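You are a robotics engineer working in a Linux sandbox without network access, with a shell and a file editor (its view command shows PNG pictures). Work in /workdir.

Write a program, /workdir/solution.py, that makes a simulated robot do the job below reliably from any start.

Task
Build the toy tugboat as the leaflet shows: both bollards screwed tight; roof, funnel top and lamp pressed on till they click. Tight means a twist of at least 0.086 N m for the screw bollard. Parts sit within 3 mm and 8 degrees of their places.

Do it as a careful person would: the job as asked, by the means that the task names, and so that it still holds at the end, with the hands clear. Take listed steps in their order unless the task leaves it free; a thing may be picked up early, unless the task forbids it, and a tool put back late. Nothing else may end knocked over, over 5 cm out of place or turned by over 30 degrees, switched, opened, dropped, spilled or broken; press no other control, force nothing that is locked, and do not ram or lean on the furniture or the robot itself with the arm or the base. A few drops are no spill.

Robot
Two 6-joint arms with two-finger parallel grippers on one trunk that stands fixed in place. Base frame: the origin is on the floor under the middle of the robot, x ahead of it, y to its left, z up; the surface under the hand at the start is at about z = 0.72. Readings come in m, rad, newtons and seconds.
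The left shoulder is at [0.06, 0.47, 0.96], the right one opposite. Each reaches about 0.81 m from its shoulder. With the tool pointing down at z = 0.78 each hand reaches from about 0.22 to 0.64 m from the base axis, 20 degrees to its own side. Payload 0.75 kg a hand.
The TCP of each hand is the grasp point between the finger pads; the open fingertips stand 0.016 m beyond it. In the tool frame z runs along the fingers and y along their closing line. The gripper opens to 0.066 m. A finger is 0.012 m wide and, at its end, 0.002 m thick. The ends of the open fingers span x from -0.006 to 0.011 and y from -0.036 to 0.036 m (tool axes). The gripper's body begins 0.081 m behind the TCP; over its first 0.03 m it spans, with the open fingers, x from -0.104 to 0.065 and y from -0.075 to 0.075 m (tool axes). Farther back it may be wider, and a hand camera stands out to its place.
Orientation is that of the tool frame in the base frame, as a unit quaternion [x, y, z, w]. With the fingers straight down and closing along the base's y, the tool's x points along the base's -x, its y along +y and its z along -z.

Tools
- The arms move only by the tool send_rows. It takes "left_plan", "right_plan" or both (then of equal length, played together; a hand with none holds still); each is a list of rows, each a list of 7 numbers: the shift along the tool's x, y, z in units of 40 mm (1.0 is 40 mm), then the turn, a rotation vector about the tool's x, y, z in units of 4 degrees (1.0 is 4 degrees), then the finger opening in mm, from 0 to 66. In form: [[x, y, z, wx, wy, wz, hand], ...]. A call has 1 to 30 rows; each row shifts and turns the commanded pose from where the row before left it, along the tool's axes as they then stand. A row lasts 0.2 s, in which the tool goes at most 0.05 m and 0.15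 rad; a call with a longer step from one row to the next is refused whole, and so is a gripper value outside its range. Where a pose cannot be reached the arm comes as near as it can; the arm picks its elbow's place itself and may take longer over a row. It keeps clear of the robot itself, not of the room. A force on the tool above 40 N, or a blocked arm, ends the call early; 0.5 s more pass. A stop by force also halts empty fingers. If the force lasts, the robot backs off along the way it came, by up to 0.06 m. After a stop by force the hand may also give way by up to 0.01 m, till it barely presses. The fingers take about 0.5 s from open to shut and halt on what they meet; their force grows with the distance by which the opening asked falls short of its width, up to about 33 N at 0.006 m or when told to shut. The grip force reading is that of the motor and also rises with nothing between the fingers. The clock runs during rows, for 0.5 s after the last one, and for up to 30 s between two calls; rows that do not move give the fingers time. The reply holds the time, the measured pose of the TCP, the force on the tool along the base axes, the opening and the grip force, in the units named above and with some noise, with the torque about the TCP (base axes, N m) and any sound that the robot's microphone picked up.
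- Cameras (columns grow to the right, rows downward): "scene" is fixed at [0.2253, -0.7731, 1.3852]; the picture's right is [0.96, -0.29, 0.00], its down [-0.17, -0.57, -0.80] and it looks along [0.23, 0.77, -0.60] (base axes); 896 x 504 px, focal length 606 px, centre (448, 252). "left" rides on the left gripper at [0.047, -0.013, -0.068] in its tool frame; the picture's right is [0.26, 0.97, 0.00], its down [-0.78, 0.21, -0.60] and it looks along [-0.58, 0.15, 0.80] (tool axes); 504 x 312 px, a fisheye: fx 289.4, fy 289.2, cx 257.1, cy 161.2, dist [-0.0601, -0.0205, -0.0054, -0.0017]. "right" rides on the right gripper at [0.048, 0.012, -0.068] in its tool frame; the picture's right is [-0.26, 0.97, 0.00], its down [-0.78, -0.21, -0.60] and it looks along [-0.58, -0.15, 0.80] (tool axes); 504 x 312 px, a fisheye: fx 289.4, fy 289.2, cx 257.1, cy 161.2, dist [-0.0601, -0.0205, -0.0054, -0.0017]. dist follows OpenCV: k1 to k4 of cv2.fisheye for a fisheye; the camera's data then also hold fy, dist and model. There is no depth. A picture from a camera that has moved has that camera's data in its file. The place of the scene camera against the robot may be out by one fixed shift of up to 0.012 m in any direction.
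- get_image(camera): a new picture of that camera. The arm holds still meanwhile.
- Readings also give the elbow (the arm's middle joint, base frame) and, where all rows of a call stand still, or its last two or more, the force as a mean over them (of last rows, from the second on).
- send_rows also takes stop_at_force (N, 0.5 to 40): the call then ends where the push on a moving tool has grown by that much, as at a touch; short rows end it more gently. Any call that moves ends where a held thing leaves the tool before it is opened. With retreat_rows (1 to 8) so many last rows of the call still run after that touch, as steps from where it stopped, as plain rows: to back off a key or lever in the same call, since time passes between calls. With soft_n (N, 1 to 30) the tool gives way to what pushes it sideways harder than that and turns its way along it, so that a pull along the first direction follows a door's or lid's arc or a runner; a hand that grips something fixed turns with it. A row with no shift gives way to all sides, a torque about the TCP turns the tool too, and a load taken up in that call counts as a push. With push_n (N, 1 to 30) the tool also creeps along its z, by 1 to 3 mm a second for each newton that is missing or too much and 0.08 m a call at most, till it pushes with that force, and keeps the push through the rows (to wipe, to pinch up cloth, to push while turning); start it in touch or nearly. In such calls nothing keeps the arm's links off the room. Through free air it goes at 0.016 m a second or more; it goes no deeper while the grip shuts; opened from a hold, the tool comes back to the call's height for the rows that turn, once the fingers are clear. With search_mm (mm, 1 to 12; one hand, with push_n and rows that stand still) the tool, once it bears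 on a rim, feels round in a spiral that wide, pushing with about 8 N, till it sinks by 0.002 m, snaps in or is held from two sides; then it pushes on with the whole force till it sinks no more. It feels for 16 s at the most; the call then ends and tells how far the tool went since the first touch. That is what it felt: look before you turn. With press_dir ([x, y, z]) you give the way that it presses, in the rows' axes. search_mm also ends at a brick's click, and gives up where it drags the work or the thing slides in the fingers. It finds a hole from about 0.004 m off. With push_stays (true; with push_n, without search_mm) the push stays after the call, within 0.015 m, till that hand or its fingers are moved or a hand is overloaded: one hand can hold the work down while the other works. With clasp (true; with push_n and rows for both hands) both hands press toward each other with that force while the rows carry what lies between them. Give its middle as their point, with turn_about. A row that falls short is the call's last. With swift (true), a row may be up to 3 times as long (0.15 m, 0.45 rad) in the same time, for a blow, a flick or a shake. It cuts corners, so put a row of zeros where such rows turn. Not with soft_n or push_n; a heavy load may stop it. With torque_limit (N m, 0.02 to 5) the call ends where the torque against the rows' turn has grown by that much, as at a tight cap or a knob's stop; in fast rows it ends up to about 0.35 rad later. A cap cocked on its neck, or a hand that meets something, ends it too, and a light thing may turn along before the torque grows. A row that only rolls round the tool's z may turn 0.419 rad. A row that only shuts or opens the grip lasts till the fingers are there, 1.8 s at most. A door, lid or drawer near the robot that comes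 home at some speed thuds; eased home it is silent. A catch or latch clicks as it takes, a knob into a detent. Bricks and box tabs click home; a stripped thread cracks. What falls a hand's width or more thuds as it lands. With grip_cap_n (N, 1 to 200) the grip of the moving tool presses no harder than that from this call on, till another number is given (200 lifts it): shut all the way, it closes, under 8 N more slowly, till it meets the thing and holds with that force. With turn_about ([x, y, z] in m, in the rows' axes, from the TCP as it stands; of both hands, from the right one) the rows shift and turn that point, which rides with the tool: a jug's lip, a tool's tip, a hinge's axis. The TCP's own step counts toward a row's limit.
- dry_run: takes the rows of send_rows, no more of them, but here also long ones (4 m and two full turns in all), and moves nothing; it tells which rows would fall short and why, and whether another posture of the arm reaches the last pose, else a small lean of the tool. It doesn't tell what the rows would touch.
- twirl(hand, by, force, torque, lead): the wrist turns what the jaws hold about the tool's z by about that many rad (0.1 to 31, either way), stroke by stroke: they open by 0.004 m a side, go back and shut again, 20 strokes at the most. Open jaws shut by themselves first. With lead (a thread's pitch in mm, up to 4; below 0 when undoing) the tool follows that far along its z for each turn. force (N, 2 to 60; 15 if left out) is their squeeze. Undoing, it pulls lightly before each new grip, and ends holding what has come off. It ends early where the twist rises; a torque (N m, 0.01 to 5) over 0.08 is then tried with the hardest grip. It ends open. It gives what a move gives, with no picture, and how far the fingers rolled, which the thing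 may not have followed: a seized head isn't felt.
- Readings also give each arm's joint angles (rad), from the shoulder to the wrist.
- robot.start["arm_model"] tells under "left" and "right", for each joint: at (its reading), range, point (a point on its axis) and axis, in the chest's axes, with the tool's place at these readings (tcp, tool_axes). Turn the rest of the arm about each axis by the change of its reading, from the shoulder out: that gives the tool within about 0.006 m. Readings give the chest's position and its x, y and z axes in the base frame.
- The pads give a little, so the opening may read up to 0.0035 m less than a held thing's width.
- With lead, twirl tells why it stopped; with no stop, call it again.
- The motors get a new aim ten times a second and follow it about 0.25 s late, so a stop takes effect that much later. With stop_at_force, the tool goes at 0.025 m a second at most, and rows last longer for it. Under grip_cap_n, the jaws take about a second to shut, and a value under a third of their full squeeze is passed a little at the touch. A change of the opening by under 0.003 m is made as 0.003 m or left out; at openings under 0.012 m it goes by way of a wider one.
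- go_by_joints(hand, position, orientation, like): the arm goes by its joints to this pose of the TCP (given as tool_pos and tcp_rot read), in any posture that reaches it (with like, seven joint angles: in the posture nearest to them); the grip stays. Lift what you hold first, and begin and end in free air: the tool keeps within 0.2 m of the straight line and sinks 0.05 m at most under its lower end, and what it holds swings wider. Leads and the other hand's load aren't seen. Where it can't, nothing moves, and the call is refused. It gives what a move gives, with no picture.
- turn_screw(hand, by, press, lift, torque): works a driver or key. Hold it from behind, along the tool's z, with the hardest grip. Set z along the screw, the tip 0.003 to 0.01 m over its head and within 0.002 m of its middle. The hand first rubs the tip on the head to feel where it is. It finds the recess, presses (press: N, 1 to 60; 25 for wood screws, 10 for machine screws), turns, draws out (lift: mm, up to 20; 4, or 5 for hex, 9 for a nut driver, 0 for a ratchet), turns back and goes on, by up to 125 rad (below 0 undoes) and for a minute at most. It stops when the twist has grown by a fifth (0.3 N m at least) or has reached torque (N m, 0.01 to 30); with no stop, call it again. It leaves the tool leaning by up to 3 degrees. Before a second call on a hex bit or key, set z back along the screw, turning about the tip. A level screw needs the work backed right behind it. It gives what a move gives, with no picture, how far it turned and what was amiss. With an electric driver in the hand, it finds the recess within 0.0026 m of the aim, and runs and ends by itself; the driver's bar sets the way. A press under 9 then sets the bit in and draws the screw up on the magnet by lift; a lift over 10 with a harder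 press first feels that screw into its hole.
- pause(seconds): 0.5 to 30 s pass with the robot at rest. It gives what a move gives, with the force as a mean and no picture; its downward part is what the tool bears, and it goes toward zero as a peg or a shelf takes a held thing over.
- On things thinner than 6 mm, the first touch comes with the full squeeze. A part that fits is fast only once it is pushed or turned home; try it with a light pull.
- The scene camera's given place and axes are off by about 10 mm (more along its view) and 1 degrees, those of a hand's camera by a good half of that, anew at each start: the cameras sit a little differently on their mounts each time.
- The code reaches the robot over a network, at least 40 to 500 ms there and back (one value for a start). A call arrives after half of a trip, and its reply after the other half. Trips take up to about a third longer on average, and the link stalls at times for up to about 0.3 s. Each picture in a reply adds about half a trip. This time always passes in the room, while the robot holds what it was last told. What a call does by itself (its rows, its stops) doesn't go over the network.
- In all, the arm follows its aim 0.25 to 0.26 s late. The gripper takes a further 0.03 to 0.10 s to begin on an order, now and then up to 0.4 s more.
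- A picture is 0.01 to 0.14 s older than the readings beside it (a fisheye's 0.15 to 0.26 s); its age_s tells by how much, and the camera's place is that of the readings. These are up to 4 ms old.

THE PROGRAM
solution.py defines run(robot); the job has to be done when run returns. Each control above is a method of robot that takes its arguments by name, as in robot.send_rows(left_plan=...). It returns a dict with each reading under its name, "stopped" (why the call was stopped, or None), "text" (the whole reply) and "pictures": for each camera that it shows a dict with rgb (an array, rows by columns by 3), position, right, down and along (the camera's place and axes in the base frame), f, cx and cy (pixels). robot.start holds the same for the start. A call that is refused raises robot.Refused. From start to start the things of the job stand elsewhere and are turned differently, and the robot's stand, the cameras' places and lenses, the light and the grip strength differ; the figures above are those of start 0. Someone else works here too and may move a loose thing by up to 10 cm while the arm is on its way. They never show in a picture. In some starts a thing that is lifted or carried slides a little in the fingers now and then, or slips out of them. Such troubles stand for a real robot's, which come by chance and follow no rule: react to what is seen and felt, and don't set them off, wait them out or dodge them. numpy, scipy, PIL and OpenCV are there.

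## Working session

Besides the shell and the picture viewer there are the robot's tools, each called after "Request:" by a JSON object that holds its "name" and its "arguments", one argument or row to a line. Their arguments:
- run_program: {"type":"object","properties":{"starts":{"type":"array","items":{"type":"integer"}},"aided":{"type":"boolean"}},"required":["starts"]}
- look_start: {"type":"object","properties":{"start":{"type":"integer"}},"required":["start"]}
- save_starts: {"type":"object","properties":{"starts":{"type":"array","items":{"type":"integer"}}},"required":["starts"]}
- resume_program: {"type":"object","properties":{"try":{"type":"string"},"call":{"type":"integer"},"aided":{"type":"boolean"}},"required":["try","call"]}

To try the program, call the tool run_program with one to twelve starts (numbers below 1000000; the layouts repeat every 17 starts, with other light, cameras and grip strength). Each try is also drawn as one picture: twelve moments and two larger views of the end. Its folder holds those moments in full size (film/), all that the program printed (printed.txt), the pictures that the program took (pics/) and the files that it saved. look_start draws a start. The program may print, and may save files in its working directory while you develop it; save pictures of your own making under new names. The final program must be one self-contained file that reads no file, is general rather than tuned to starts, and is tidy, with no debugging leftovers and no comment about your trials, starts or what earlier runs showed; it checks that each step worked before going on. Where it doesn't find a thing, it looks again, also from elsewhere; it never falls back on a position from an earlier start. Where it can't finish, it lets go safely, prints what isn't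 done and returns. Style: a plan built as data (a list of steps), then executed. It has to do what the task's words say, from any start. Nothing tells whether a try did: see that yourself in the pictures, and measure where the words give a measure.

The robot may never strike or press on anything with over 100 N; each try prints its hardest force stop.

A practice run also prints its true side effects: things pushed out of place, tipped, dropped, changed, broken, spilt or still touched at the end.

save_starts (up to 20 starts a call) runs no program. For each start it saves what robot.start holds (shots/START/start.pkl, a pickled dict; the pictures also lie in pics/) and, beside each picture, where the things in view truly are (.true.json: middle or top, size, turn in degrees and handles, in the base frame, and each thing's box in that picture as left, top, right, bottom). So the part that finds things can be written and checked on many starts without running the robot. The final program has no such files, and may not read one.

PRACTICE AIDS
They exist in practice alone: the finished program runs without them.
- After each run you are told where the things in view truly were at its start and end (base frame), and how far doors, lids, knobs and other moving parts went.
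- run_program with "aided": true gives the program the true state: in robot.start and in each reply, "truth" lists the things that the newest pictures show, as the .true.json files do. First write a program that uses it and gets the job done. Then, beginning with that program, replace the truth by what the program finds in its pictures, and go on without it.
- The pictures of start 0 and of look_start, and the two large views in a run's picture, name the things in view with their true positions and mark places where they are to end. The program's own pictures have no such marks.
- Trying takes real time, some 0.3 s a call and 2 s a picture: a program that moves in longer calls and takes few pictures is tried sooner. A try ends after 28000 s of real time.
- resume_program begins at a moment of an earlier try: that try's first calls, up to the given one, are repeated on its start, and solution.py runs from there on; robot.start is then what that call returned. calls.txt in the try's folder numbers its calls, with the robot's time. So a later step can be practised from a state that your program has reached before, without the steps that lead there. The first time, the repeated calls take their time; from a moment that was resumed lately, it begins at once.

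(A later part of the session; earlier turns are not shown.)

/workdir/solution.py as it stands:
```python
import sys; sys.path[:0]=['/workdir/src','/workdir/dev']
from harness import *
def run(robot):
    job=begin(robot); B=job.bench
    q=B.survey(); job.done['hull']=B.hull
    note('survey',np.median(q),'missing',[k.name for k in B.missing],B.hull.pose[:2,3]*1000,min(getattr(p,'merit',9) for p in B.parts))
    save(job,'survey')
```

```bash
            arm.set_grip(opening)
            part.pose = lifted(seat, max(to_go, 0) * THREAD)
            if tight:
                return self.rise()
            arm.follow(arm.joints_at(poses[list(range(at, -1, -1)) + [0]]))
        raise Setback("the bollard did not come tight")
EOF
cat > job.py <<'EOF'
from work import *
# ---------------------------------------------------------------- the job

TRIES = 7


class Job:
    """Works through the plan, and keeps count of the parts that are fitted."""

    def __init__(self, robot):
        self.link = Link(robot)
        self.bench = Bench(self.link)
        self.hand, self.fitted, self.on_stud = Hand(self.bench), {}, {}

    @property
    def undone(self):
        return [step for step in STEPS if self.fitted.get(step.name) not in self.bench.parts]

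    def seat(self, step):
        return self.fitted[step.host].pose @ step.offset

    def persist(self, name, action, *arguments):
        """Do something, and after a setback get clear and take it up anew."""
        for count in range(TRIES):
            try:
                if count:
                    self.hand.recover()
                return action(*arguments)
            except Setback as trouble:
                note('!! setback', name, str(trouble))  #DEV
                print(f"{name}: {trouble}")
        raise Setback(f"{name} keeps going wrong")

    def survey(self):
        self.bench.survey()
        self.fitted["hull"] = self.bench.hull

    def shift(self, part, move, coming=()):
        """Make a planned move, but drag a part that is too hemmed in for it; tells whether the part is now in the hand."""
        bench, hand = self.bench, self.hand
        drag = plan_drag(bench, part, coming) if pick_toll(bench, part, bench.ground(part)) > CRAMPED else None
        if drag:
            note(part.kind.name, 'drag', drag[0].side, np.degrees(np.pi - lean(drag[1])), drag[2] / MM)  #DEV
            hand.drag(part, *drag)
        elif np.isfinite(move.toll):
            note(part.kind.name, move.arm.side, 'tilt', np.degrees(np.arctan2(-(part.pose @ move.tool)[2, 0], -(part.pose @ move.tool)[2, 2])), 'toll', move.toll, 'relay' * (move.relay is not None))  #DEV
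            hand.take(move)
            if move.relay is not None:
                hand.set_down(move.relay)
        elif not coming:
            raise Setback(f"there is no way to grip the {part.kind.name}")
        return hand.part is part

    def clear_the_way(self):
        """Move the parts that would be hard to reach by the time they are needed."""
        bench, built = self.bench, {"hull": self.bench.hull}
        for index, step in enumerate(STEPS):
            seat, coming = built[step.host].pose @ step.offset, list(built.values())
            used = [part for part in bench.parts if not part.fitted and all(part.kind is not later.kind for later in STEPS[index:])]
            for _ in range(3):
                bench.seek()
                tolls = {part: pick_toll(bench, part, bench.ground(part, *used, coming=coming)) for part in bench.loose(step.kind)}
                for part in [part for part, toll in tolls.items() if toll > 6][:2]:
                    if tolls[part] > min(pick_toll(bench, part, bench.ground(part)) + 4, CRAMPED):
                        self.shift(part, plan_move(bench, part, seat, step.depth + 0.015, coming), coming)
                        break
                else:
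                    break
            built[step.name] = Part(step.kind, seat)

    def fetch(self, step):
        """Get a part for a step into the hand, in a grip that suits its seat."""
        bench = self.bench
        for _ in range(5):
            bench.seek(everywhere=not bench.loose(step.kind))
            moves = [plan_move(bench, part, self.seat(step), step.depth + 0.015) for part in bench.loose(step.kind)]
            if not moves:
                raise Setback(f"no {step.kind.name} is to be seen")
            move = min(moves, key=lambda move: move.toll)
            if self.shift(move.part, move):
                return move.part
        raise Setback(f"the {step.kind.name} cannot be gripped the right way")

    def carry_out(self, step):
        hand, part = self.hand, self.on_stud.get(step.name)
        note('STEP', step.name)  #DEV
        if part not in self.bench.parts:
            part = self.fetch(step)
            went_in = hand.put(step, lambda: self.seat(step), self.fitted[step.host])
            hand.let_go()
            seat, above = self.seat(step), step.rests * (step.fasten == "screw")
            if not hand.sits(part, seat, (part.pose, lifted(seat, above or min(step.depth, 5 * MM))), above):
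                raise Setback(f"the {step.kind.name} does not sit in its place")
            if step.fasten == "press" and not went_in:
                raise Setback(f"the {step.kind.name} did not click")
        if step.fasten == "screw":
            self.on_stud[step.name] = part
            hand.screw(part, self.seat(step))
            if not hand.sits(part, self.seat(step), (lifted(self.seat(step), 4 * MM),)):
                raise Setback("the bollard is not right down")
        part.pose, part.fitted, self.fitted[step.name] = self.seat(step), True, part

    def inspect(self):
        """Look the boat over from both sides; a part that has left its place counts as lost."""
        bench, hand, shots = self.bench, self.hand, []
        for hand.arm in bench.arms:
            ground, eyes = bench.ground(), []
            for _ in range(2):
                joints = viewpoint(hand.arm, ground, bench.hull.pose[:3, 3] + (0, 0.02, 0.09), 0.25, eyes, 0.8)
                if joints is not None:
                    bench.travel(hand.arm, joints, ground)
                    shots.append(hand.look())
                    eyes.append(shots[-1].camera[:3, 3])
        note('inspect', *shots)  #DEV
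        for step in STEPS:
            part = self.fitted[step.name]
            seat = part.pose
            worth, count = merit(shots, bench.parts, part, SEATED)
            note('  ', step.name, worth, count, np.array(part.misfit(seat)) / (MM, MM, np.pi / 180))  #DEV
            if count > 40 and (worth < LIKELY or (np.array(part.misfit(seat)) > (3 * MM, 3 * MM, 0.14)).any()):
                if not hand.sits(part, seat, (part.pose,)):
                    print(f"{step.name}: it seems to have left its place")
            part.pose = seat

    def build(self):
        self.persist("survey", self.survey)
        self.persist("clearing the way", self.clear_the_way)
        for _ in range(2):
            for step in self.undone:
                self.persist(step.name, self.carry_out, step)
            self.persist("inspection", self.inspect)
            if not self.undone:
                break

    def wind_up(self):
        self.hand.recover()
        for arm in self.bench.arms:
            self.bench.park(arm)


def run(robot):
    job = Job(robot)
    for action in (job.build, lambda: job.persist("winding up", job.wind_up)):
        try:
            action()
        except Setback as trouble:
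            print(f"Giving up: {trouble}.")
    print("Not done: " + ", ".join(step.name for step in job.undone) + "." if job.undone else "The tugboat is built.")
EOF
grep -n "headings\|\.boat\|bench.shots\|\.slide(\|line_to" *.py
```

```text
parts.py:133:    """Where a part may be held: the point between the pads, the width there, and the headings of the closing line.
parts.py:135:    Without headings the part is held end to end."""
parts.py:137:    def __init__(self, point, width, headings=(0,), toll=0.0):
parts.py:139:        turns = [tool_turn(yaw, tilt) for yaw in np.radians(headings) for tilt in TILTS] or [rot_x(QUARTER), rot_x(-QUARTER)]
parts.py:140:        self.tools = [frame(self.point, turn if len(headings) else turn @ tool_turn(0, 0)) @ frame(-PAD) for turn in turns]
```

```bash
cd /workdir; wc -l src/*.py dev/*.py solution.py; cat src/geo.py src/arm.py
```

```text
   270 src/arm.py
   224 src/bench.py
   252 src/geo.py
   148 src/job.py
   213 src/parts.py
   195 src/plan.py
   308 src/scene.py
   135 src/space.py
    37 src/steps.py
   174 src/vis.py
   373 src/work.py
    43 dev/ba.py
    71 dev/ba2.py
     9 dev/calls.py
    41 dev/data.py
    33 dev/draw.py
    24 dev/ex.py
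    24 dev/fake.py
   252 dev/geo.py
    42 dev/harness.py
    55 dev/kin.py
    20 dev/lay.py
     4 dev/load.py
   105 dev/pm.py
    20 dev/rec.py
    26 dev/replay.py
    19 dev/t1.py
    18 dev/t10.py
    10 dev/t11.py
    39 dev/t12.py
    14 dev/t13.py
    11 dev/t14.py
     8 dev/t15.py
    15 dev/t16.py
    32 dev/t17.py
     8 dev/t18.py
    16 dev/t19.py
    22 dev/t2.py
    22 dev/t20.py
    31 dev/t21.py
    15 dev/t22.py
    17 dev/t23.py
    23 dev/t24.py
    10 dev/t25.py
    23 dev/t26.py
    13 dev/t27.py
    14 dev/t28.py
    10 dev/t29.py
    35 dev/t3.py
    22 dev/t30.py
    13 dev/t31.py
    19 dev/t32.py
    10 dev/t33.py
    26 dev/t34.py
    14 dev/t35.py
     7 dev/t36.py
     8 dev/t37.py
    11 dev/t38.py
    54 dev/t39.py
    38 dev/t4.py
    10 dev/t40.py
    16 dev/t41.py
    17 dev/t5.py
    12 dev/t6.py
    20 dev/t7.py
    19 dev/t8.py
    41 dev/t9.py
    31 dev/tape.py
   174 dev/vis.py
    20 dev/zoom.py
     7 solution.py
  4112 total
import cv2
import numpy as np
from scipy.spatial.transform import Rotation

# ---------------------------------------------------------------- rigid motions

MM = 0.001
UP = np.array([0.0, 0.0, 1.0])


def rot_x(a):
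    c, s = np.cos(a), np.sin(a)
    return np.array([[1, 0, 0], [0, c, -s], [0, s, c]])


def rot_y(a):
    c, s = np.cos(a), np.sin(a)
    return np.array([[c, 0, s], [0, 1, 0], [-s, 0, c]])


def rot_z(a):
    c, s = np.cos(a), np.sin(a)
    return np.array([[c, -s, 0], [s, c, 0], [0, 0, 1]])


def rot_of(vector):
    return cv2.Rodrigues(np.asarray(vector, float))[0]


def vector_of(rot):
    skew = np.array([rot[2, 1] - rot[1, 2], rot[0, 2] - rot[2, 0], rot[1, 0] - rot[0, 1]]) / 2
    sine, cosine = np.linalg.norm(skew), (np.trace(rot) - 1) / 2
    if cosine < -0.9:
        return Rotation.from_matrix(rot).as_rotvec()
    return skew * (np.arctan2(sine, cosine) / sine if sine > 1e-12 else 1.0)


def frame(position=(0, 0, 0), rot=None):
    pose = np.eye(4)
    pose[:3, 3] = position
    if rot is not None:
        pose[:3, :3] = rot
    return pose


def inverse(pose):
    return frame(-pose[:3, :3].T @ pose[:3, 3], pose[:3, :3].T)


def carry(pose, points):
    return np.asarray(points) @ pose[:3, :3].T + pose[:3, 3]


def nudge(step):
    """The pose of a shift (first three numbers) and a turn (last three)."""
    return frame(step[:3], rot_of(step[3:6]))


def step_of(pose):
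    return np.concatenate([pose[:3, 3], vector_of(pose[:3, :3])])


def shifted(pose, by):
    return frame(pose[:3, 3] + by, pose[:3, :3])


def spun(pose, angle, about):
    """A pose turned about the upright line through a point."""
    return frame(about, rot_z(angle)) @ shifted(pose, -about)


def unit(vectors):
    vectors = np.asarray(vectors, float)
    return vectors / np.maximum(np.linalg.norm(vectors, axis=-1, keepdims=True), 1e-12)


def wrap(angle, period=2 * np.pi):
    return (angle + period / 2) % period - period / 2


def heading(pose):
    return np.arctan2(pose[1, 0], pose[0, 0])


def lean(pose):
    return np.arccos(np.clip(pose[2, 2], -1, 1))


def cross(a, b):
    return np.stack([a[..., 1] * b[..., 2] - a[..., 2] * b[..., 1], a[..., 2] * b[..., 0] - a[..., 0] * b[..., 2],
                     a[..., 0] * b[..., 1] - a[..., 1] * b[..., 0]], -1)


# ---------------------------------------------------------------- shapes

class Shape:
    """A rigid body made of coloured four-cornered faces; it is built in millimetres."""

    def __init__(self):
        self.vertices, self.quads, self.colours, self.smooth, self.marks = [], [], [], [], []

    def loft(self, rings, colours, caps=(True, True), smooth=False):
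        """Skin a sequence of counter-clockwise rings of points, given from the bottom up."""
        count, base = len(rings[0]), len(self.vertices)
        if not isinstance(colours, list):
            colours = [colours] * max(len(rings) - 1, 1)
        for ring in rings:
            self.vertices.extend(ring)
        for k in range(len(rings) - 1):
            low, high = base + k * count, base + (k + 1) * count
            for i in range(count):
                j = (i + 1) % count
                self._face([low + i, low + j, high + j, high + i], colours[k], smooth)
        if caps[0]:
            self._fan([base + i for i in range(count)][::-1], colours[0])
        if caps[1]:
            self._fan([base + (len(rings) - 1) * count + i for i in range(count)], colours[-1])
        return self

    def _face(self, quad, colour, smooth=False):
        self.quads.append(quad)
        self.colours.append(colour)
        self.smooth.append(smooth)

    def _fan(self, loop, colour):
        for i in range(1, len(loop) - 1, 2):
            self._face([loop[0], loop[i], loop[i + 1], loop[min(i + 2, len(loop) - 1)]], colour)

    def prism(self, outline, low, high, colour, at=None):
        rings = [np.column_stack([outline, np.full(len(outline), z)]) for z in (low, high)]
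        return self.loft(rings if at is None else [carry(at, ring) for ring in rings], colour)

    def box(self, x, y, z, colour, at=None):
        return self.prism([(x[0], y[0]), (x[1], y[0]), (x[1], y[1]), (x[0], y[1])], z[0], z[1], colour, at)

    def turned(self, profile, colours, at=None, caps=(True, True), sides=24, smooth=False):
        """A body of revolution about z, from (radius, height) pairs."""
        angles = np.arange(sides) * 2 * np.pi / sides
        grow = 1 + (np.pi / sides) ** 2 / 3
        rings = [np.column_stack([r * grow * np.cos(angles), r * grow * np.sin(angles), np.full(sides, z)])
                 for r, z in profile]
        return self.loft(rings if at is None else [carry(at, ring) for ring in rings], colours, caps, smooth)

    def tube(self, inner, outer, low, high, colour, at=None):
        profile = [(inner, low), (outer, low), (outer, high), (inner, high), (inner, low)]
        return self.turned(profile, colour, at, caps=(False, False))

    def patch(self, outline, at, colour):
        """A flat print on the plane z = 0 of the frame `at`."""
        return self.loft([carry(at, np.column_stack([outline, np.full(len(outline), 0.03)]))], colour, (False, True))

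    def done(self):
        self.vertices = np.array(self.vertices, float) * MM
        self.quads, self.smooth = np.array(self.quads), np.array(self.smooth)
        self.paints = np.array([HUE_OF.get(c, -1) for c in self.colours])
        self.colours = np.array([PAINTS[c] for c in self.colours], np.float32)
        corners = self.vertices[self.quads]
        self.normals = unit(cross(corners[:, 2] - corners[:, 0], corners[:, 3] - corners[:, 1]))
        self.low, self.high = self.vertices.min(0), self.vertices.max(0)
        self.middle = (self.low + self.high) / 2
        self.radius = np.linalg.norm(self.vertices - self.middle, axis=1).max()
        twin = np.unique(np.round(self.vertices, 7), axis=0, return_index=True, return_inverse=True)
        same = twin[1][twin[2].ravel()]
        faces_at = {}
        for face, quad in enumerate(same[self.quads]):
            for a, b in zip(quad, np.roll(quad, -1)):
                if a != b:
                    faces_at.setdefault((min(a, b), max(a, b)), []).append(face)
        self.edges = np.array(list(faces_at))
        self.beside = np.array([(faces[0], faces[-1]) for faces in faces_at.values()])
        a, b = self.beside.T
        bent = (self.normals[a] * self.normals[b]).sum(1) < np.cos(np.radians(28))
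        self.sharp = (a == b) | (bent & ~(self.smooth[a] & self.smooth[b])) | (self.colours[a] != self.colours[b]).any(1)
        return self

    def skin(self, spacing):
        """Points all over the surface, about `spacing` apart."""
        points = []
        for a, b, c, d in self.vertices[self.quads]:
            u, v = (np.linspace(0, 1, int(max(np.linalg.norm(p - q), np.linalg.norm(r - s)) / spacing + 1.8))[:, None, None]
                    for p, q, r, s in ((a, b, d, c), (a, d, b, c)))
            near, far = a + (b - a) * u, d + (c - d) * u
            points.append((near + (far - near) * v.reshape(1, -1, 1)).reshape(-1, 3))
        points = np.concatenate(points)
        return points[np.unique(np.round(points / (0.7 * spacing)), axis=0, return_index=True)[1]]

    def cast(self, eye, rays):
        """Distance and face of the first hit of each ray from `eye` (inf and -1 for none)."""
        depth, which = np.full(len(rays), np.inf), np.full(len(rays), -1)
        towards = self.middle - eye
        along = rays @ towards
        near = np.flatnonzero((towards @ towards - np.maximum(along, 0) ** 2) < self.radius ** 2 * 1.01)
        corners = self.vertices[self.quads] - eye
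        offset = (corners[:, 0] * self.normals).sum(1)
        front = np.flatnonzero(offset < 0)
        if not len(near) or not len(front):
            return depth, which
        corners = corners[front]
        walls = unit(cross(np.roll(corners, -1, 1), corners)).astype(np.float32).transpose(1, 2, 0)
        for start in range(0, len(near), 4000):
            chunk = near[start:start + 4000]
            some = rays[chunk].astype(np.float32)
            inside = some @ walls[0] >= -1e-6
            for wall in walls[1:]:
                inside &= some @ wall >= -1e-6
            ray, face = np.nonzero(inside)
            ray, face = chunk[ray], front[face]
            reach = offset[face] / np.minimum((rays[ray] * self.normals[face]).sum(1), -1e-9)
            order = np.argsort(-reach)
            depth[ray[order]], which[ray[order]] = reach[order], face[order]
        return depth, which

    def outline(self, eye, spacing):
        """Points on the creases and contours that face `eye`, `spacing` radians apart, as (edge, fraction)."""
        front = ((eye - self.vertices[self.quads[:, 0]]) * self.normals).sum(1) > 0
        a, b = front[self.beside.T]
        shown = np.flatnonzero((self.sharp & (a | b)) | (a != b))
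        ends = self.vertices[self.edges[shown]] - eye
        span = np.linalg.norm(unit(ends[:, 0]) - unit(ends[:, 1]), axis=1) / spacing
        total = np.cumsum(span)
        marks = np.arange(0.5, total[-1], 1.0) if len(total) else np.zeros(0)
        index = np.searchsorted(total, marks)
        return shown[index], 1 - (total[index] - marks) / np.maximum(span[index], 1e-9)

    def on_edges(self, edge, fraction):
        a, b = self.vertices[self.edges[edge, 0]], self.vertices[self.edges[edge, 1]]
        return a + (b - a) * fraction[:, None], unit(b - a)


PAINTS = {
    "red": (175, 45, 48), "tan": (205, 175, 120), "white": (215, 210, 205), "blue": (62, 105, 180),
    "yellow": (220, 180, 40), "black": (52, 50, 52), "steel": (125, 125, 130), "brown": (110, 72, 48),
    "orange": (225, 115, 45), "amber": (235, 160, 65), "green": (75, 150, 60), "teal": (68, 108, 108),
    "glass": (40, 75, 95), "table": (200, 196, 192), "finger": (36, 35, 35), "hoop": (35, 35, 35),
    "hole": (45, 55, 55), "brass": (170, 135, 55),
}


# How each paint shows in a picture that is balanced on the board: mean and spread of the
# log brightness, of log red over green and of log blue over green.
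HUES = {
    "teal": (4.53, 0.24, -0.42, 0.06, 0.0, 0.035), "red": (4.15, 0.45, 0.95, 0.33, 0.0, 0.07),
    "tan": (4.95, 0.3, 0.04, 0.05, -0.36, 0.07), "white": (5.2, 0.28, -0.11, 0.04, -0.04, 0.03),
    "steel": (4.92, 0.17, -0.135, 0.04, 0.0, 0.028), "black": (4.0, 0.36, -0.13, 0.08, -0.01, 0.04),
    "brown": (4.3, 0.25, 0.2, 0.07, -0.29, 0.08), "orange": (4.75, 0.32, 0.4, 0.14, -0.65, 0.22),
    "yellow": (4.5, 0.45, 0.07, 0.06, -1.3, 0.38), "blue": (4.4, 0.45, -0.55, 0.14, 0.42, 0.09),
    "green": (4.15, 0.45, -0.6, 0.14, -0.68, 0.22),
}
HUE_OF = {name: k for k, name in enumerate(HUES)}
HUE_OF["amber"] = HUE_OF["orange"]
ALIKE = np.eye(len(HUES), dtype=np.float32)
ALIKE[3:5, 3:5] = (1, 0.3), (0.8, 1.2)
from vis import *
# ---------------------------------------------------------------- the arms

SHOULDERS = {"left": (0.06, 0.47, 0.96), "right": (0.06, -0.47, 0.96)}
MOUNTS = {"left": (0.0475, -0.0126, -0.0674, -0.5443, -0.4190, 1.2634),
          "right": (0.0475, 0.0126, -0.0672, -0.4489, -0.5820, 1.7590)}
UPPER_ARM, FOREARM, HAND = np.array([0.06, 0.0, 0.3]), 0.3, 0.1998
TOOL_AXES = np.array([[0.0, 0, 1], [0, 1, 0], [-1, 0, 0]])
JOINT_LOW = np.array([-2.9, -1.5, 0.36, -2.4, 0.26, -2.95])
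JOINT_HIGH = np.array([2.9, 1.235, 2.75, 2.4, 2.1, 2.95])
AIM_HIGH = np.array([3.0, 1.212, 3.0, 3.0, 2.18, 3.03])
COMPLIANCE = 1 / np.array([260.0, 380, 330, 110, 55, 15])
GOING_ON, TURNING_BACK = np.array([0.3, 0.06, 0.1]), np.array([6.0, 9, 9])
JIGGLE = np.outer([1, -0.8, 0.55, -0.35, 0], [0, 0, 0, 0.016, 0.016, 0.024])
SWELLING = np.array([0.45, 0.6, 0.7, 0.8, 0.9, 1, 1, 1, 1, 0.85, 0.65, 0.45, 0.25, 0])
WIDE_OPEN = 66 * MM


def linkage(joints):
    """Axes and pivots of the six joints and the tool's pose, all seen from the shoulder."""
    waist = rot_z(joints[0])
    upper = waist @ rot_y(joints[1])
    fore = upper @ rot_y(joints[2] - np.pi / 2)
    cuff = fore @ rot_x(joints[3]) @ rot_y(joints[4])
    elbow = upper @ UPPER_ARM
    wrist = elbow + fore[:, 0] * FOREARM
    axes = np.array([UP, waist[:, 1], waist[:, 1], fore[:, 0], cuff[:, 1], cuff[:, 0]])
    pivots = np.array([np.zeros(3), np.zeros(3), elbow, wrist, wrist, wrist])
    return axes, pivots, frame(wrist + cuff[:, 0] * HAND, cuff @ rot_x(joints[5]) @ TOOL_AXES)


def jacobian(joints, point=(0, 0, 0)):
    """Shift of a point of the tool and turn of the tool for each joint, in the shoulder's axes."""
    axes, pivots, tool = linkage(joints)
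    return np.hstack([cross(axes, carry(tool, point) - pivots), axes]).T


def joints_for(tool):
    """Joint angles for one or many tool poses seen from the shoulder; nan where the arm is too short."""
    x, y, z = tool[..., :3, 0], tool[..., :3, 1], tool[..., :3, 2]
    wrist = tool[..., :3, 3] - z * HAND
    waist, out, up = np.arctan2(wrist[..., 1], wrist[..., 0]), np.hypot(wrist[..., 0], wrist[..., 1]), wrist[..., 2]
    upper, span = np.linalg.norm(UPPER_ARM), np.hypot(out, up)
    cosine = (upper ** 2 + span ** 2 - FOREARM ** 2) / (2 * upper * span)
    rise = np.arctan2(out, up) - np.arccos(np.where(np.abs(cosine) <= 1, cosine, np.nan))
    shoulder = rise - np.arctan2(UPPER_ARM[0], UPPER_ARM[2])
    dip = np.arctan2(out - upper * np.sin(rise), up - upper * np.cos(rise))
    ahead = np.stack([np.cos(waist) * np.sin(dip), np.sin(waist) * np.sin(dip), np.cos(dip)], -1)
    aside = np.stack([-np.sin(waist), np.cos(waist), 0 * waist], -1)
    roll = np.arctan2((aside * z).sum(-1), -(cross(ahead, aside) * z).sum(-1))
    bend = np.arccos(np.clip((ahead * z).sum(-1), -1, 1))
    twist = np.arctan2((ahead * y).sum(-1), -(ahead * x).sum(-1))
    return np.stack([waist, shoulder, dip - shoulder, roll, bend, twist], -1)


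def tool_turn(yaw, tilt):
    """The tool pointing down and tilted toward the heading `yaw`, with its camera behind."""
    return rot_z(yaw) @ rot_y(-tilt) @ np.diag([-1.0, 1, -1])


def eased(count):
    """Fractions of a move that starts and ends gently."""
    speed = np.minimum(np.minimum(np.arange(count) + 0.6, 0.5 * np.arange(count)[::-1] + 0.2), 1.6)
    return np.cumsum(speed) / speed.sum()


class Setback(Exception):
    """Something did not work, and the step has to be taken up anew."""


class Arm:
    """One arm with its calibration. It makes up for the lag that friction gives each joint."""

    def __init__(self, link, side):
        self.link, self.side, self.mirror = link, side, 1 if side == "right" else -1
        self.shoulder = frame(SHOULDERS[side])
        self.nominal_mount = nudge(np.array(MOUNTS[side]))
        self.base, self.zero, self.mount, self.trim = self.shoulder.copy(), np.zeros(6), self.nominal_mount.copy(), np.eye(4)
        self.grip, self.board_colour = WIDE_OPEN, np.array(PAINTS["teal"], float)
        self.way, self.learnt, self.shakes, self.shunned = np.zeros(6), np.zeros((2, 6)), 0, []
        self.read(link.reply)
        self.aim, self.in_step = self.joints.copy(), False
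        self.rest = self.joints_at(frame((0.33, -0.47 * self.mirror, 1.0), tool_turn(0, 0)))

    def read(self, reply):
        side, mirror = self.side, self.mirror
        self.angles = np.array(reply[f"{side}_joint angles"])[[0, 1, 3, 4, 5, 6]] * (mirror, 1, 1, mirror, 1, mirror)
        self.joints = self.fused(frame(reply[f"{side}_tool_pos"], Rotation.from_quat(reply[f"{side}_tcp_rot"]).as_matrix()))
        self.opening = reply[f"{side}_opening"]
        self.force = np.array(reply[f"{side}_force"])
        self.twist = np.array(reply[f"{side}_ft_torque"]) @ -linkage(self.joints)[2][:3, 2]

    def fused(self, reading):
        """The joint angles that agree best with both the coarse joint readings and a reading of the tool's pose."""
        tool, read = linkage(self.angles)[2], inverse(self.shoulder) @ reading
        miss = np.concatenate([read[:3, 3] - tool[:3, 3], vector_of(read[:3, :3] @ tool[:3, :3].T)])
        weight = np.repeat([1 / 0.05, 1 / 1.2], 3)
        slope = jacobian(self.angles) * weight[:, None]
        return self.angles + np.linalg.solve(slope.T @ slope + np.eye(6) / 1.5 ** 2, slope.T @ (miss * weight))

    def photograph(self):
        picture = Picture(self.link.robot.get_image(camera=self.side)["pictures"][self.side])
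        self.joints = self.fused(picture.given @ inverse(self.nominal_mount))
        return picture

    def pose_at(self, joints):
        return self.trim @ self.base @ linkage(joints + self.zero)[2]

    @property
    def pose(self):
        return self.pose_at(self.joints)

    def joints_at(self, pose):
        return joints_for(inverse(self.trim @ self.base) @ pose) - self.zero

    def reaches(self, pose):
        joints = self.joints_at(pose)
        return ((joints > JOINT_LOW) & (joints < JOINT_HIGH)).all(-1)

    def bearing(self, point):
        return np.arctan2(*(point - self.base[:3, 3])[1::-1])

    def lag(self, joints, way):
        """How far each joint comes to rest from its aim after moving the given way."""
        pivots = linkage(joints)[1]
        outward = np.array([np.cos(joints[0]), np.sin(joints[0]), 0])
        load = max((7.4 * pivots[2] + 12.3 * pivots[3]) @ outward + 0.3, 2.0)
        rising = np.array([-4.8, 0.8 * load, 0.5, -3.0, -3.0, -6.0]) * 1e-3 + self.learnt[0]
        falling = np.array([4.8, 4.2 * load, 23.0, 3.5, 4.5, 6.0]) * 1e-3 + self.learnt[1]
        return (rising + falling) / 2 + way * (rising - falling) / 2

    def send(self, aims, **options):
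        """Play a series of aims for the joints, one a row."""
        rows, last = [], self.aim
        for aim in np.minimum(aims, AIM_HIGH):
            step = step_of(inverse(linkage(last)[2]) @ linkage(aim)[2])
            count = int(max(np.linalg.norm(step[:3]) / 0.046, np.linalg.norm(step[3:]) / 0.14)) + 1
            poses = [linkage(joints)[2] for joints in np.linspace(last, aim, count + 1)]
            for a, b in zip(poses, poses[1:]):
                step = step_of(inverse(a) @ b)
                rows.append([float(v) for v in (*step[:3] / 0.04, *np.degrees(step[3:]) / 4, self.grip / MM)])
            last = aim
        self.aim = last
        for start in range(0, len(rows), 30):
            reply = self.link.call("send_rows", **{f"{self.side}_plan": rows[start:start + 30]}, **options)
            trouble = reply["stopped"] or next((key for key in reply if "out of reach" in key), None)
            if trouble:
                self.aim, self.way, self.in_step = self.joints.copy(), np.zeros(6), False
                raise Setback(f"the {self.side} arm was stopped: {trouble}")

    def follow(self, path, free=True, settle=0):
        """Take the joints through a path, one point a row, and wait some rows. Only moves in free air teach the lag."""
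        start, held, aim, aims = self.joints, self.joints.copy(), self.aim.copy(), []
        for k, joints in enumerate(path):
            ahead = path[min(k + 1, len(path) - 1)] - held
            turning = (ahead * self.way <= 0) & (np.abs(ahead) > np.array([1, 2, 3, 1, 1, 2]) * 1e-3)
            self.way = np.where(turning, np.sign(ahead), self.way)
            moving = turning | ((joints - held) * self.way > 1e-5)
            held = np.where(moving, joints, held)
            aim = np.where(moving, joints - self.lag(joints, self.way), aim)
            aims.append(aim)
        self.send(aims + [aim] * settle)
        if free:
            miss = np.clip(self.joints - self.aim - self.lag(self.joints, self.way), -0.01, 0.01)
            moved = np.abs(held - start) > 1e-3
            for row, way in enumerate((1, -1)):
                self.learnt[row] = np.clip(self.learnt[row] + 0.4 * miss * (moved & (self.way == way)), -0.015, 0.015)

    def path_to(self, start, goal, pace=1.0):
        """Rows of a move that is straight in the joints."""
        poses = [linkage(joints)[2] for joints in np.linspace(start, goal, 5)]
        steps = np.array([step_of(inverse(a) @ b) for a, b in zip(poses, poses[1:])])
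        length = max(np.linalg.norm(steps[:, :3], axis=1).sum() / 0.038, np.linalg.norm(steps[:, 3:], axis=1).sum() / 0.13,
                     np.abs(goal - start).max() / 0.2)
        return start + (goal - start) * eased(int(length / pace + 2.8))[:, None]

    def lines(self, *goals, pace=1.0):
        """Rows of straight moves of the tool from where it is through some poses."""
        poses = []
        for first, goal in zip((self.pose, *goals), goals):
            turn, shift = vector_of(first[:3, :3].T @ goal[:3, :3]), goal[:3, 3] - first[:3, 3]
            length = max(np.linalg.norm(shift) / 0.02, np.linalg.norm(turn) / 0.1)
            if length > 0.03 or not poses:
                poses += [frame(first[:3, 3] + shift * part, first[:3, :3] @ rot_of(turn * part)) for part in eased(int(length / pace + 2.6))]
        path = self.joints_at(np.array(poses))
        if not ((path > JOINT_LOW - 0.1) & (path < JOINT_HIGH + 0.06)).all():
            raise Setback(f"the {self.side} arm cannot follow its line")
        return path

    def offset(self, goal, marks):
        """How far some points of the tool are from where they are in `goal`: sideways at most, and upward on average."""
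        miss = carry(self.pose, marks) - carry(goal, marks)
        return np.hypot(miss[:, 0], miss[:, 1]).max(), miss[:, 2].mean()

    def steer(self, goal, marks, drop=0.0, circle=0.0):
        """A small, exact move that brings the marks over their places in `goal` and lowers them by `drop`.

        The big joints only go on the way they last went. The wrist does the rest, with a jiggle that beats its friction
        or, to feel for a hole, in circles of some radius."""
        axes, pose, joints = (self.trim @ self.base)[:3, :3], self.pose, self.joints + self.zero
        slopes = [np.kron(np.eye(2), axes) @ jacobian(joints, mark) for mark in marks]
        across, upward = 1 / np.sqrt(len(marks)), 0.4 if drop else 0.15
        slope = np.vstack([across * each[:2] for each in slopes] + [upward * np.mean(slopes, 0)[2], 0.012 * slopes[0][3:]])
        miss = np.concatenate([0.7 * across * (carry(goal, marks) - carry(pose, marks))[:, :2].ravel(), [-upward * drop],
                               0.012 * vector_of(goal[:3, :3] @ pose[:3, :3].T)])
        choices = []
        for big in np.ndindex(2, 2, 2):
            some = slope * (*big, 1, 1, 1)
            step = np.linalg.solve(some.T @ some + 1e-5 * np.eye(6), some.T @ miss)
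            toll = np.where((step * self.way)[:3] > 0, GOING_ON, TURNING_BACK) @ big
            choices.append((np.linalg.norm(slope @ step - miss) ** 2 + toll * MM ** 2, step))
        step = min(choices, key=lambda choice: choice[0])[1]
        way = np.where(step == 0, self.way, np.sign(step)) * (1, 1, 1, 0, 0, 0)
        start = self.aim + self.lag(self.joints, self.way) - self.lag(self.joints, way)
        self.way, self.shakes = way, self.shakes + 1
        wobble = JIGGLE * (-1) ** self.shakes
        if circle:
            turn = np.arange(len(SWELLING)) * 0.42 * np.pi + self.shakes
            roll = np.sin(turn) / max(np.sin(joints[4]), 0.45)
            wobble = np.column_stack([np.zeros((len(turn), 3)), roll, np.cos(turn), 1.5 * np.cos(0.7 * turn) - roll * np.cos(joints[4])])
            wobble *= SWELLING[:, None] * circle / HAND
        self.send(start + step * np.minimum(np.arange(1, len(wobble) + 1) / 2, 1)[:, None] + wobble)

    def push(self, pose, point, force):
        """Push a point of the tool straight down with some force, keeping it over its place in `pose`."""
        joints = self.joints_at(shifted(pose, UP * self.offset(pose, point[None])[1]))
        torque = jacobian(joints + self.zero, point)[2] * -force
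        self.way = np.sign(torque) * (np.abs(torque) > 0.03 * force)
        aim = joints + COMPLIANCE * torque - self.lag(joints, self.way)
        self.send([(self.aim + aim) / 2, aim, aim, aim])

    def ease_off(self):
        """Stop pushing, and stay in place."""
        self.way = np.zeros(6)
        self.send([self.joints - self.lag(self.joints, self.way)] * 2)

    def set_grip(self, opening, rows=1, **options):
        opening = float(np.clip(opening, 0, WIDE_OPEN))
        if opening != self.grip or options:
            self.grip = opening
            self.send([self.aim] * rows, **options)

    def get_in_step(self):
        """Tell the arm its aim outright, so that the rows that follow start from a known pose."""
        self.aim = self.joints - self.lag(self.joints, np.zeros(6))
        pose = self.shoulder @ linkage(self.aim)[2]
        self.link.call("go_by_joints", hand=self.side, position=pose[:3, 3].tolist(),
                       orientation=Rotation.from_matrix(pose[:3, :3]).as_quat().tolist(),
                       like=self.link.reply[f"{self.side}_joint angles"])
        self.way, self.in_step = np.zeros(6), True


class Link:
    """The line to the robot; every reply updates both arms, and the clicks that are heard are counted."""

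    def __init__(self, robot):
        self.robot, self.reply, self.clicks = robot, robot.start, 0
        self.arms = [Arm(self, side) for side in ("right", "left")]

    def call(self, name, **arguments):
        try:
            self.reply = getattr(self.robot, name)(**arguments)
        except self.robot.Refused as refusal:
            for arm in self.arms:
                arm.aim, arm.way, arm.in_step = arm.joints.copy(), np.zeros(6), False
            raise Setback(f"the robot refused a move: {refusal}")
        self.clicks += "click" in self.reply["text"]
        for arm in self.arms:
            arm.read(self.reply)
        return self.reply
```

```bash
cd /workdir; cat src/vis.py
```

```text
from geo import *
# ---------------------------------------------------------------- pictures

class Picture:
    """One picture of a hand camera with its fisheye lens."""

    def __init__(self, data):
        self.soft = cv2.GaussianBlur(data["rgb"].astype(np.float32), (0, 0), 0.6)
        self.size = np.array(self.soft.shape[1::-1])
        self.odds = None
        self.focal = np.array([data["f"], data["fy"]])
        self.centre = np.array([data["cx"], data["cy"]])
        self.dist = np.array(data["dist"])
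        self.given = frame(data["position"], Rotation.from_matrix(
            np.column_stack([data["right"], data["down"], data["along"]])).as_matrix())
        self.angles = np.linspace(0, 1.35, 600)
        self.bent = self._bend(self.angles)

    def _bend(self, angle):
        k, square = self.dist, angle * angle
        return angle * (1 + square * (k[0] + square * (k[1] + square * (k[2] + square * k[3]))))

    def project(self, points):
        """Pixels of points given in the camera's frame."""
        off_axis = np.maximum(np.hypot(points[..., 0], points[..., 1]), 1e-9)
        angle = np.arctan2(off_axis, points[..., 2])
        bent = np.where(angle < 1.3, self._bend(np.minimum(angle, 1.3)), angle)
        return self.centre + self.focal * points[..., :2] * (bent / off_axis)[..., None]

    def rays(self, pixels):
        flat = (np.asarray(pixels, float) - self.centre) / self.focal
        bent = np.maximum(np.linalg.norm(flat, axis=-1), 1e-9)
        angle = np.interp(bent, self.bent, self.angles)
        return np.concatenate([flat * (np.sin(angle) / bent)[..., None], np.cos(angle)[..., None]], -1)

    def holds(self, pixels, margin=2.0):
        framed = ((pixels >= margin) & (pixels <= self.size - 1 - margin)).all(-1)
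        return framed & (np.linalg.norm((pixels - self.centre) / self.focal, axis=-1) < 0.93)

    def colours(self, pixels):
        pixels = np.asarray(pixels, np.float32)
        flat = pixels.reshape(-1, 2)
        padded = np.zeros((-(-len(flat) // 256) * 256 + 256, 2), np.float32)
        padded[:len(flat)] = flat
        found = cv2.remap(self.soft, padded.reshape(-1, 256, 2), None, cv2.INTER_CUBIC, borderMode=cv2.BORDER_REPLICATE)
        return found.reshape(-1, 3)[:len(flat)].reshape(pixels.shape[:-1] + (3,))

    def board_colour(self):
        """The colour in which the board shows, or None if too little of it does."""
        pixels = self.soft[::3, ::3].reshape(-1, 3)
        tint = np.log(pixels[:, ::2] + 8) - np.log(pixels[:, 1:2] + 8)
        board = (tint[:, 0] < -0.14) & (np.abs(tint[:, 1]) < 0.16) & (pixels[:, 1] > 50)
        if board.mean() < 0.02:
            return None
        board = (np.abs(tint - np.median(tint[board], 0)).max(1) < 0.07) & (pixels[:, 1] > 50)
        return np.median(pixels[board], 0)

    def sort_hues(self, board):
        """Work out for every other pixel how likely each paint is."""
        logs = np.log(cv2.resize(self.soft, None, fx=0.5, fy=0.5, interpolation=cv2.INTER_AREA) * (PAINTS["teal"] / board) + 8)
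        features = np.stack([logs.mean(2), logs[..., 0] - logs[..., 1], logs[..., 2] - logs[..., 1]], -1)[:, :, None]
        table = np.array(list(HUES.values()), np.float32)
        distance = (((features.astype(np.float32) - table[:, 0::2]) / table[:, 1::2]) ** 2).sum(3)
        odds = (1 + distance / 8) ** -5.5 / table[:, 1::2].prod(1) ** 0.5
        self.odds = (255 * odds / (odds.sum(2, keepdims=True) + 0.02)).astype(np.uint8)

    def hues(self, pixels):
        cell = np.clip((pixels + 0.5) / 2, 0, self.size // 2 - 1).astype(int)
        return self.odds[cell[..., 1], cell[..., 0]]


def render(camera, bodies, rays):
    """Depth, body index, shaded colour and hue that a camera would see along its rays; bodies are (shape, pose)."""
    depth, owner, hue = np.full(len(rays), np.inf), np.full(len(rays), -1), np.full(len(rays), -1)
    colour = np.tile(np.array(PAINTS["table"], np.float32), (len(rays), 1))
    for index, (shape, pose) in enumerate(bodies):
        local = inverse(pose) @ camera
        reach, face = shape.cast(local[:3, 3], rays @ local[:3, :3].T)
        nearer = np.flatnonzero(reach < depth)
        upward = shape.normals[face[nearer]] @ pose[2, :3]
        mirrors = (shape.paints[face[nearer]] == HUE_OF["steel"]) & (upward < 0.5)
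        depth[nearer], owner[nearer], hue[nearer] = reach[nearer], index, np.where(mirrors, -1, shape.paints[face[nearer]])
        colour[nearer] = shape.colours[face[nearer]] * np.where(mirrors, 0.36, 0.72 + 0.28 * upward)[:, None]
    return depth, owner, colour, hue


class Edges:
    """Points on the visible edges of one body in one picture, and where the picture shows them."""

    def __init__(self, **fields):
        self.__dict__.update(fields)

    def only(self, keep):
        return Edges(**{k: v[keep] if isinstance(v, np.ndarray) else v for k, v in self.__dict__.items()})


def expected_edges(picture, camera, bodies, wanted, spacing=4.0, guard=None):
    """For each wanted body, its edges that should show, with the colour step expected across them."""
    found = []
    for index in wanted:
        shape, pose = bodies[index]
        local = inverse(camera) @ pose
        edge, fraction = shape.outline(inverse(local)[:3, 3], spacing / picture.focal[0])
        points, tangents = shape.on_edges(edge, fraction)
        seen = carry(local, points)
        pixels = picture.project(seen)
        along = unit(picture.project(carry(local, points + tangents * 1e-4)) - pixels)
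        edges = Edges(body=index, edge=edge, fraction=fraction, points=points, pixels=pixels,
                      normals=along[:, ::-1] * (1, -1), depth=np.linalg.norm(seen, axis=1))
        keep = picture.holds(pixels, 3.0) & (seen[:, 2] > 0)
        if guard is not None:
            cell = np.clip(np.round(pixels).astype(int), 0, picture.size - 1)
            keep &= ~guard[cell[:, 1], cell[:, 0]]
        found.append(edges.only(keep))
    if not found:
        return []
    probes = np.concatenate([e.pixels[:, None] + e.normals[:, None] * np.array([-1.3, -0.25, 0.25, 1.3])[:, None]
                             for e in found])
    depth, owner, colour, _ = render(camera, bodies, picture.rays(probes.reshape(-1, 2)))
    depth, owner, colour = depth.reshape(-1, 4), owner.reshape(-1, 4), colour.reshape(-1, 4, 3)
    start = 0
    for k, edges in enumerate(found):
        part = slice(start, start + len(edges.depth))
        start = part.stop
        beyond, mine = depth[part] - edges.depth[:, None], owner[part] == edges.body
        slack = 0.0008 + 0.012 * edges.depth[:, None]
        touching = (mine & (np.abs(beyond) < 2 * slack))[:, 1:3].any(1)
        open_view = (beyond[:, 1:3].max(1) > -0.5 * slack[:, 0]) & ((beyond > -slack) | mine).all(1)
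        gap = np.clip(np.minimum(beyond[:, 2], 1) - np.minimum(beyond[:, 1], 1), -0.008, 0.008) / 0.008
        gap = np.where(np.abs(gap) > 0.3, gap, 0)[:, None]
        before, after = colour[part, 0] * (1 + 0.2 * np.minimum(gap, 0)), colour[part, 3] * (1 - 0.2 * np.maximum(gap, 0))
        edges.step, edges.border = after - before, mine[:, 0] != mine[:, 3]
        plain = (np.abs(colour[part, 0] - colour[part, 1]).max(1) < 25) & (np.abs(colour[part, 2] - colour[part, 3]).max(1) < 25)
        edges.plain = plain
        found[k] = edges.only(touching & open_view & (np.linalg.norm(edges.step, axis=1) > 14))
    return found


def match_edges(picture, edges, reach):
    """Search across each expected edge for the colour step that suits it best."""
    steps = np.arange(-reach - 1.0, reach + 1.01, 0.5)
    lines = edges.pixels[:, None] + edges.normals[:, None] * steps[:, None]
    side = edges.normals[:, None, ::-1] * (1, -1)
    profile = (picture.colours(lines - side) + picture.colours(lines) + picture.colours(lines + side)) / 3
    slope = profile[:, 2:] - profile[:, :-2]
    steps = steps[1:-1]
    way = unit(edges.step)[:, None]
    rise = (slope * way).sum(2)
    stray = np.linalg.norm(slope - rise[..., None] * way, axis=2)
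    peak = np.zeros_like(rise, bool)
    peak[:, 1:-1] = (rise[:, 1:-1] >= rise[:, :-2]) & (rise[:, 1:-1] > rise[:, 2:])
    due = np.linalg.norm(edges.step, axis=1)[:, None] * 0.3
    merit = np.minimum(rise - 0.5 * stray, due + 0.2 * rise) * np.exp(-0.5 * (steps / (0.8 * reach)) ** 2)
    merit = np.where(peak & picture.holds(lines[:, 1:-1], 1.0), merit, -1)
    best = np.clip(merit.argmax(1), 1, len(steps) - 2)
    row = np.arange(len(best))
    low, top, high = rise[row, best - 1], rise[row, best], rise[row, best + 1]
    offset = steps[best] + 0.25 * np.clip((low - high) / np.minimum(low - 2 * top + high, -1e-6), -1, 1)
    edges.offset = offset
    edges.target = edges.pixels + edges.normals * offset[:, None]
    edges.weight = np.where((merit[row, best] > 0) & (top > np.maximum(2.0, 0.2 * due[:, 0])), top ** 2 / (top ** 2 + 64), 0)
    edges.weight *= np.where(edges.plain, 1, 0.4)
    return edges


def edge_terms(picture, local, edges, scale):
    """Residuals in pixels, their derivatives by a small motion of the body in its own frame, and robust weights."""
    seen = carry(local, edges.points)
    pixels = picture.project(seen)
    miss = ((pixels - edges.target) * edges.normals).sum(1)
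    slope = np.stack([((picture.project(seen + 1e-6 * axis) - pixels) * edges.normals).sum(1) / 1e-6
                      for axis in local[:3, :3].T], 1)
    weight = edges.weight / (1 + (miss / scale) ** 2) ** 2
    return miss, np.hstack([slope, cross(edges.points, slope)]), weight
```

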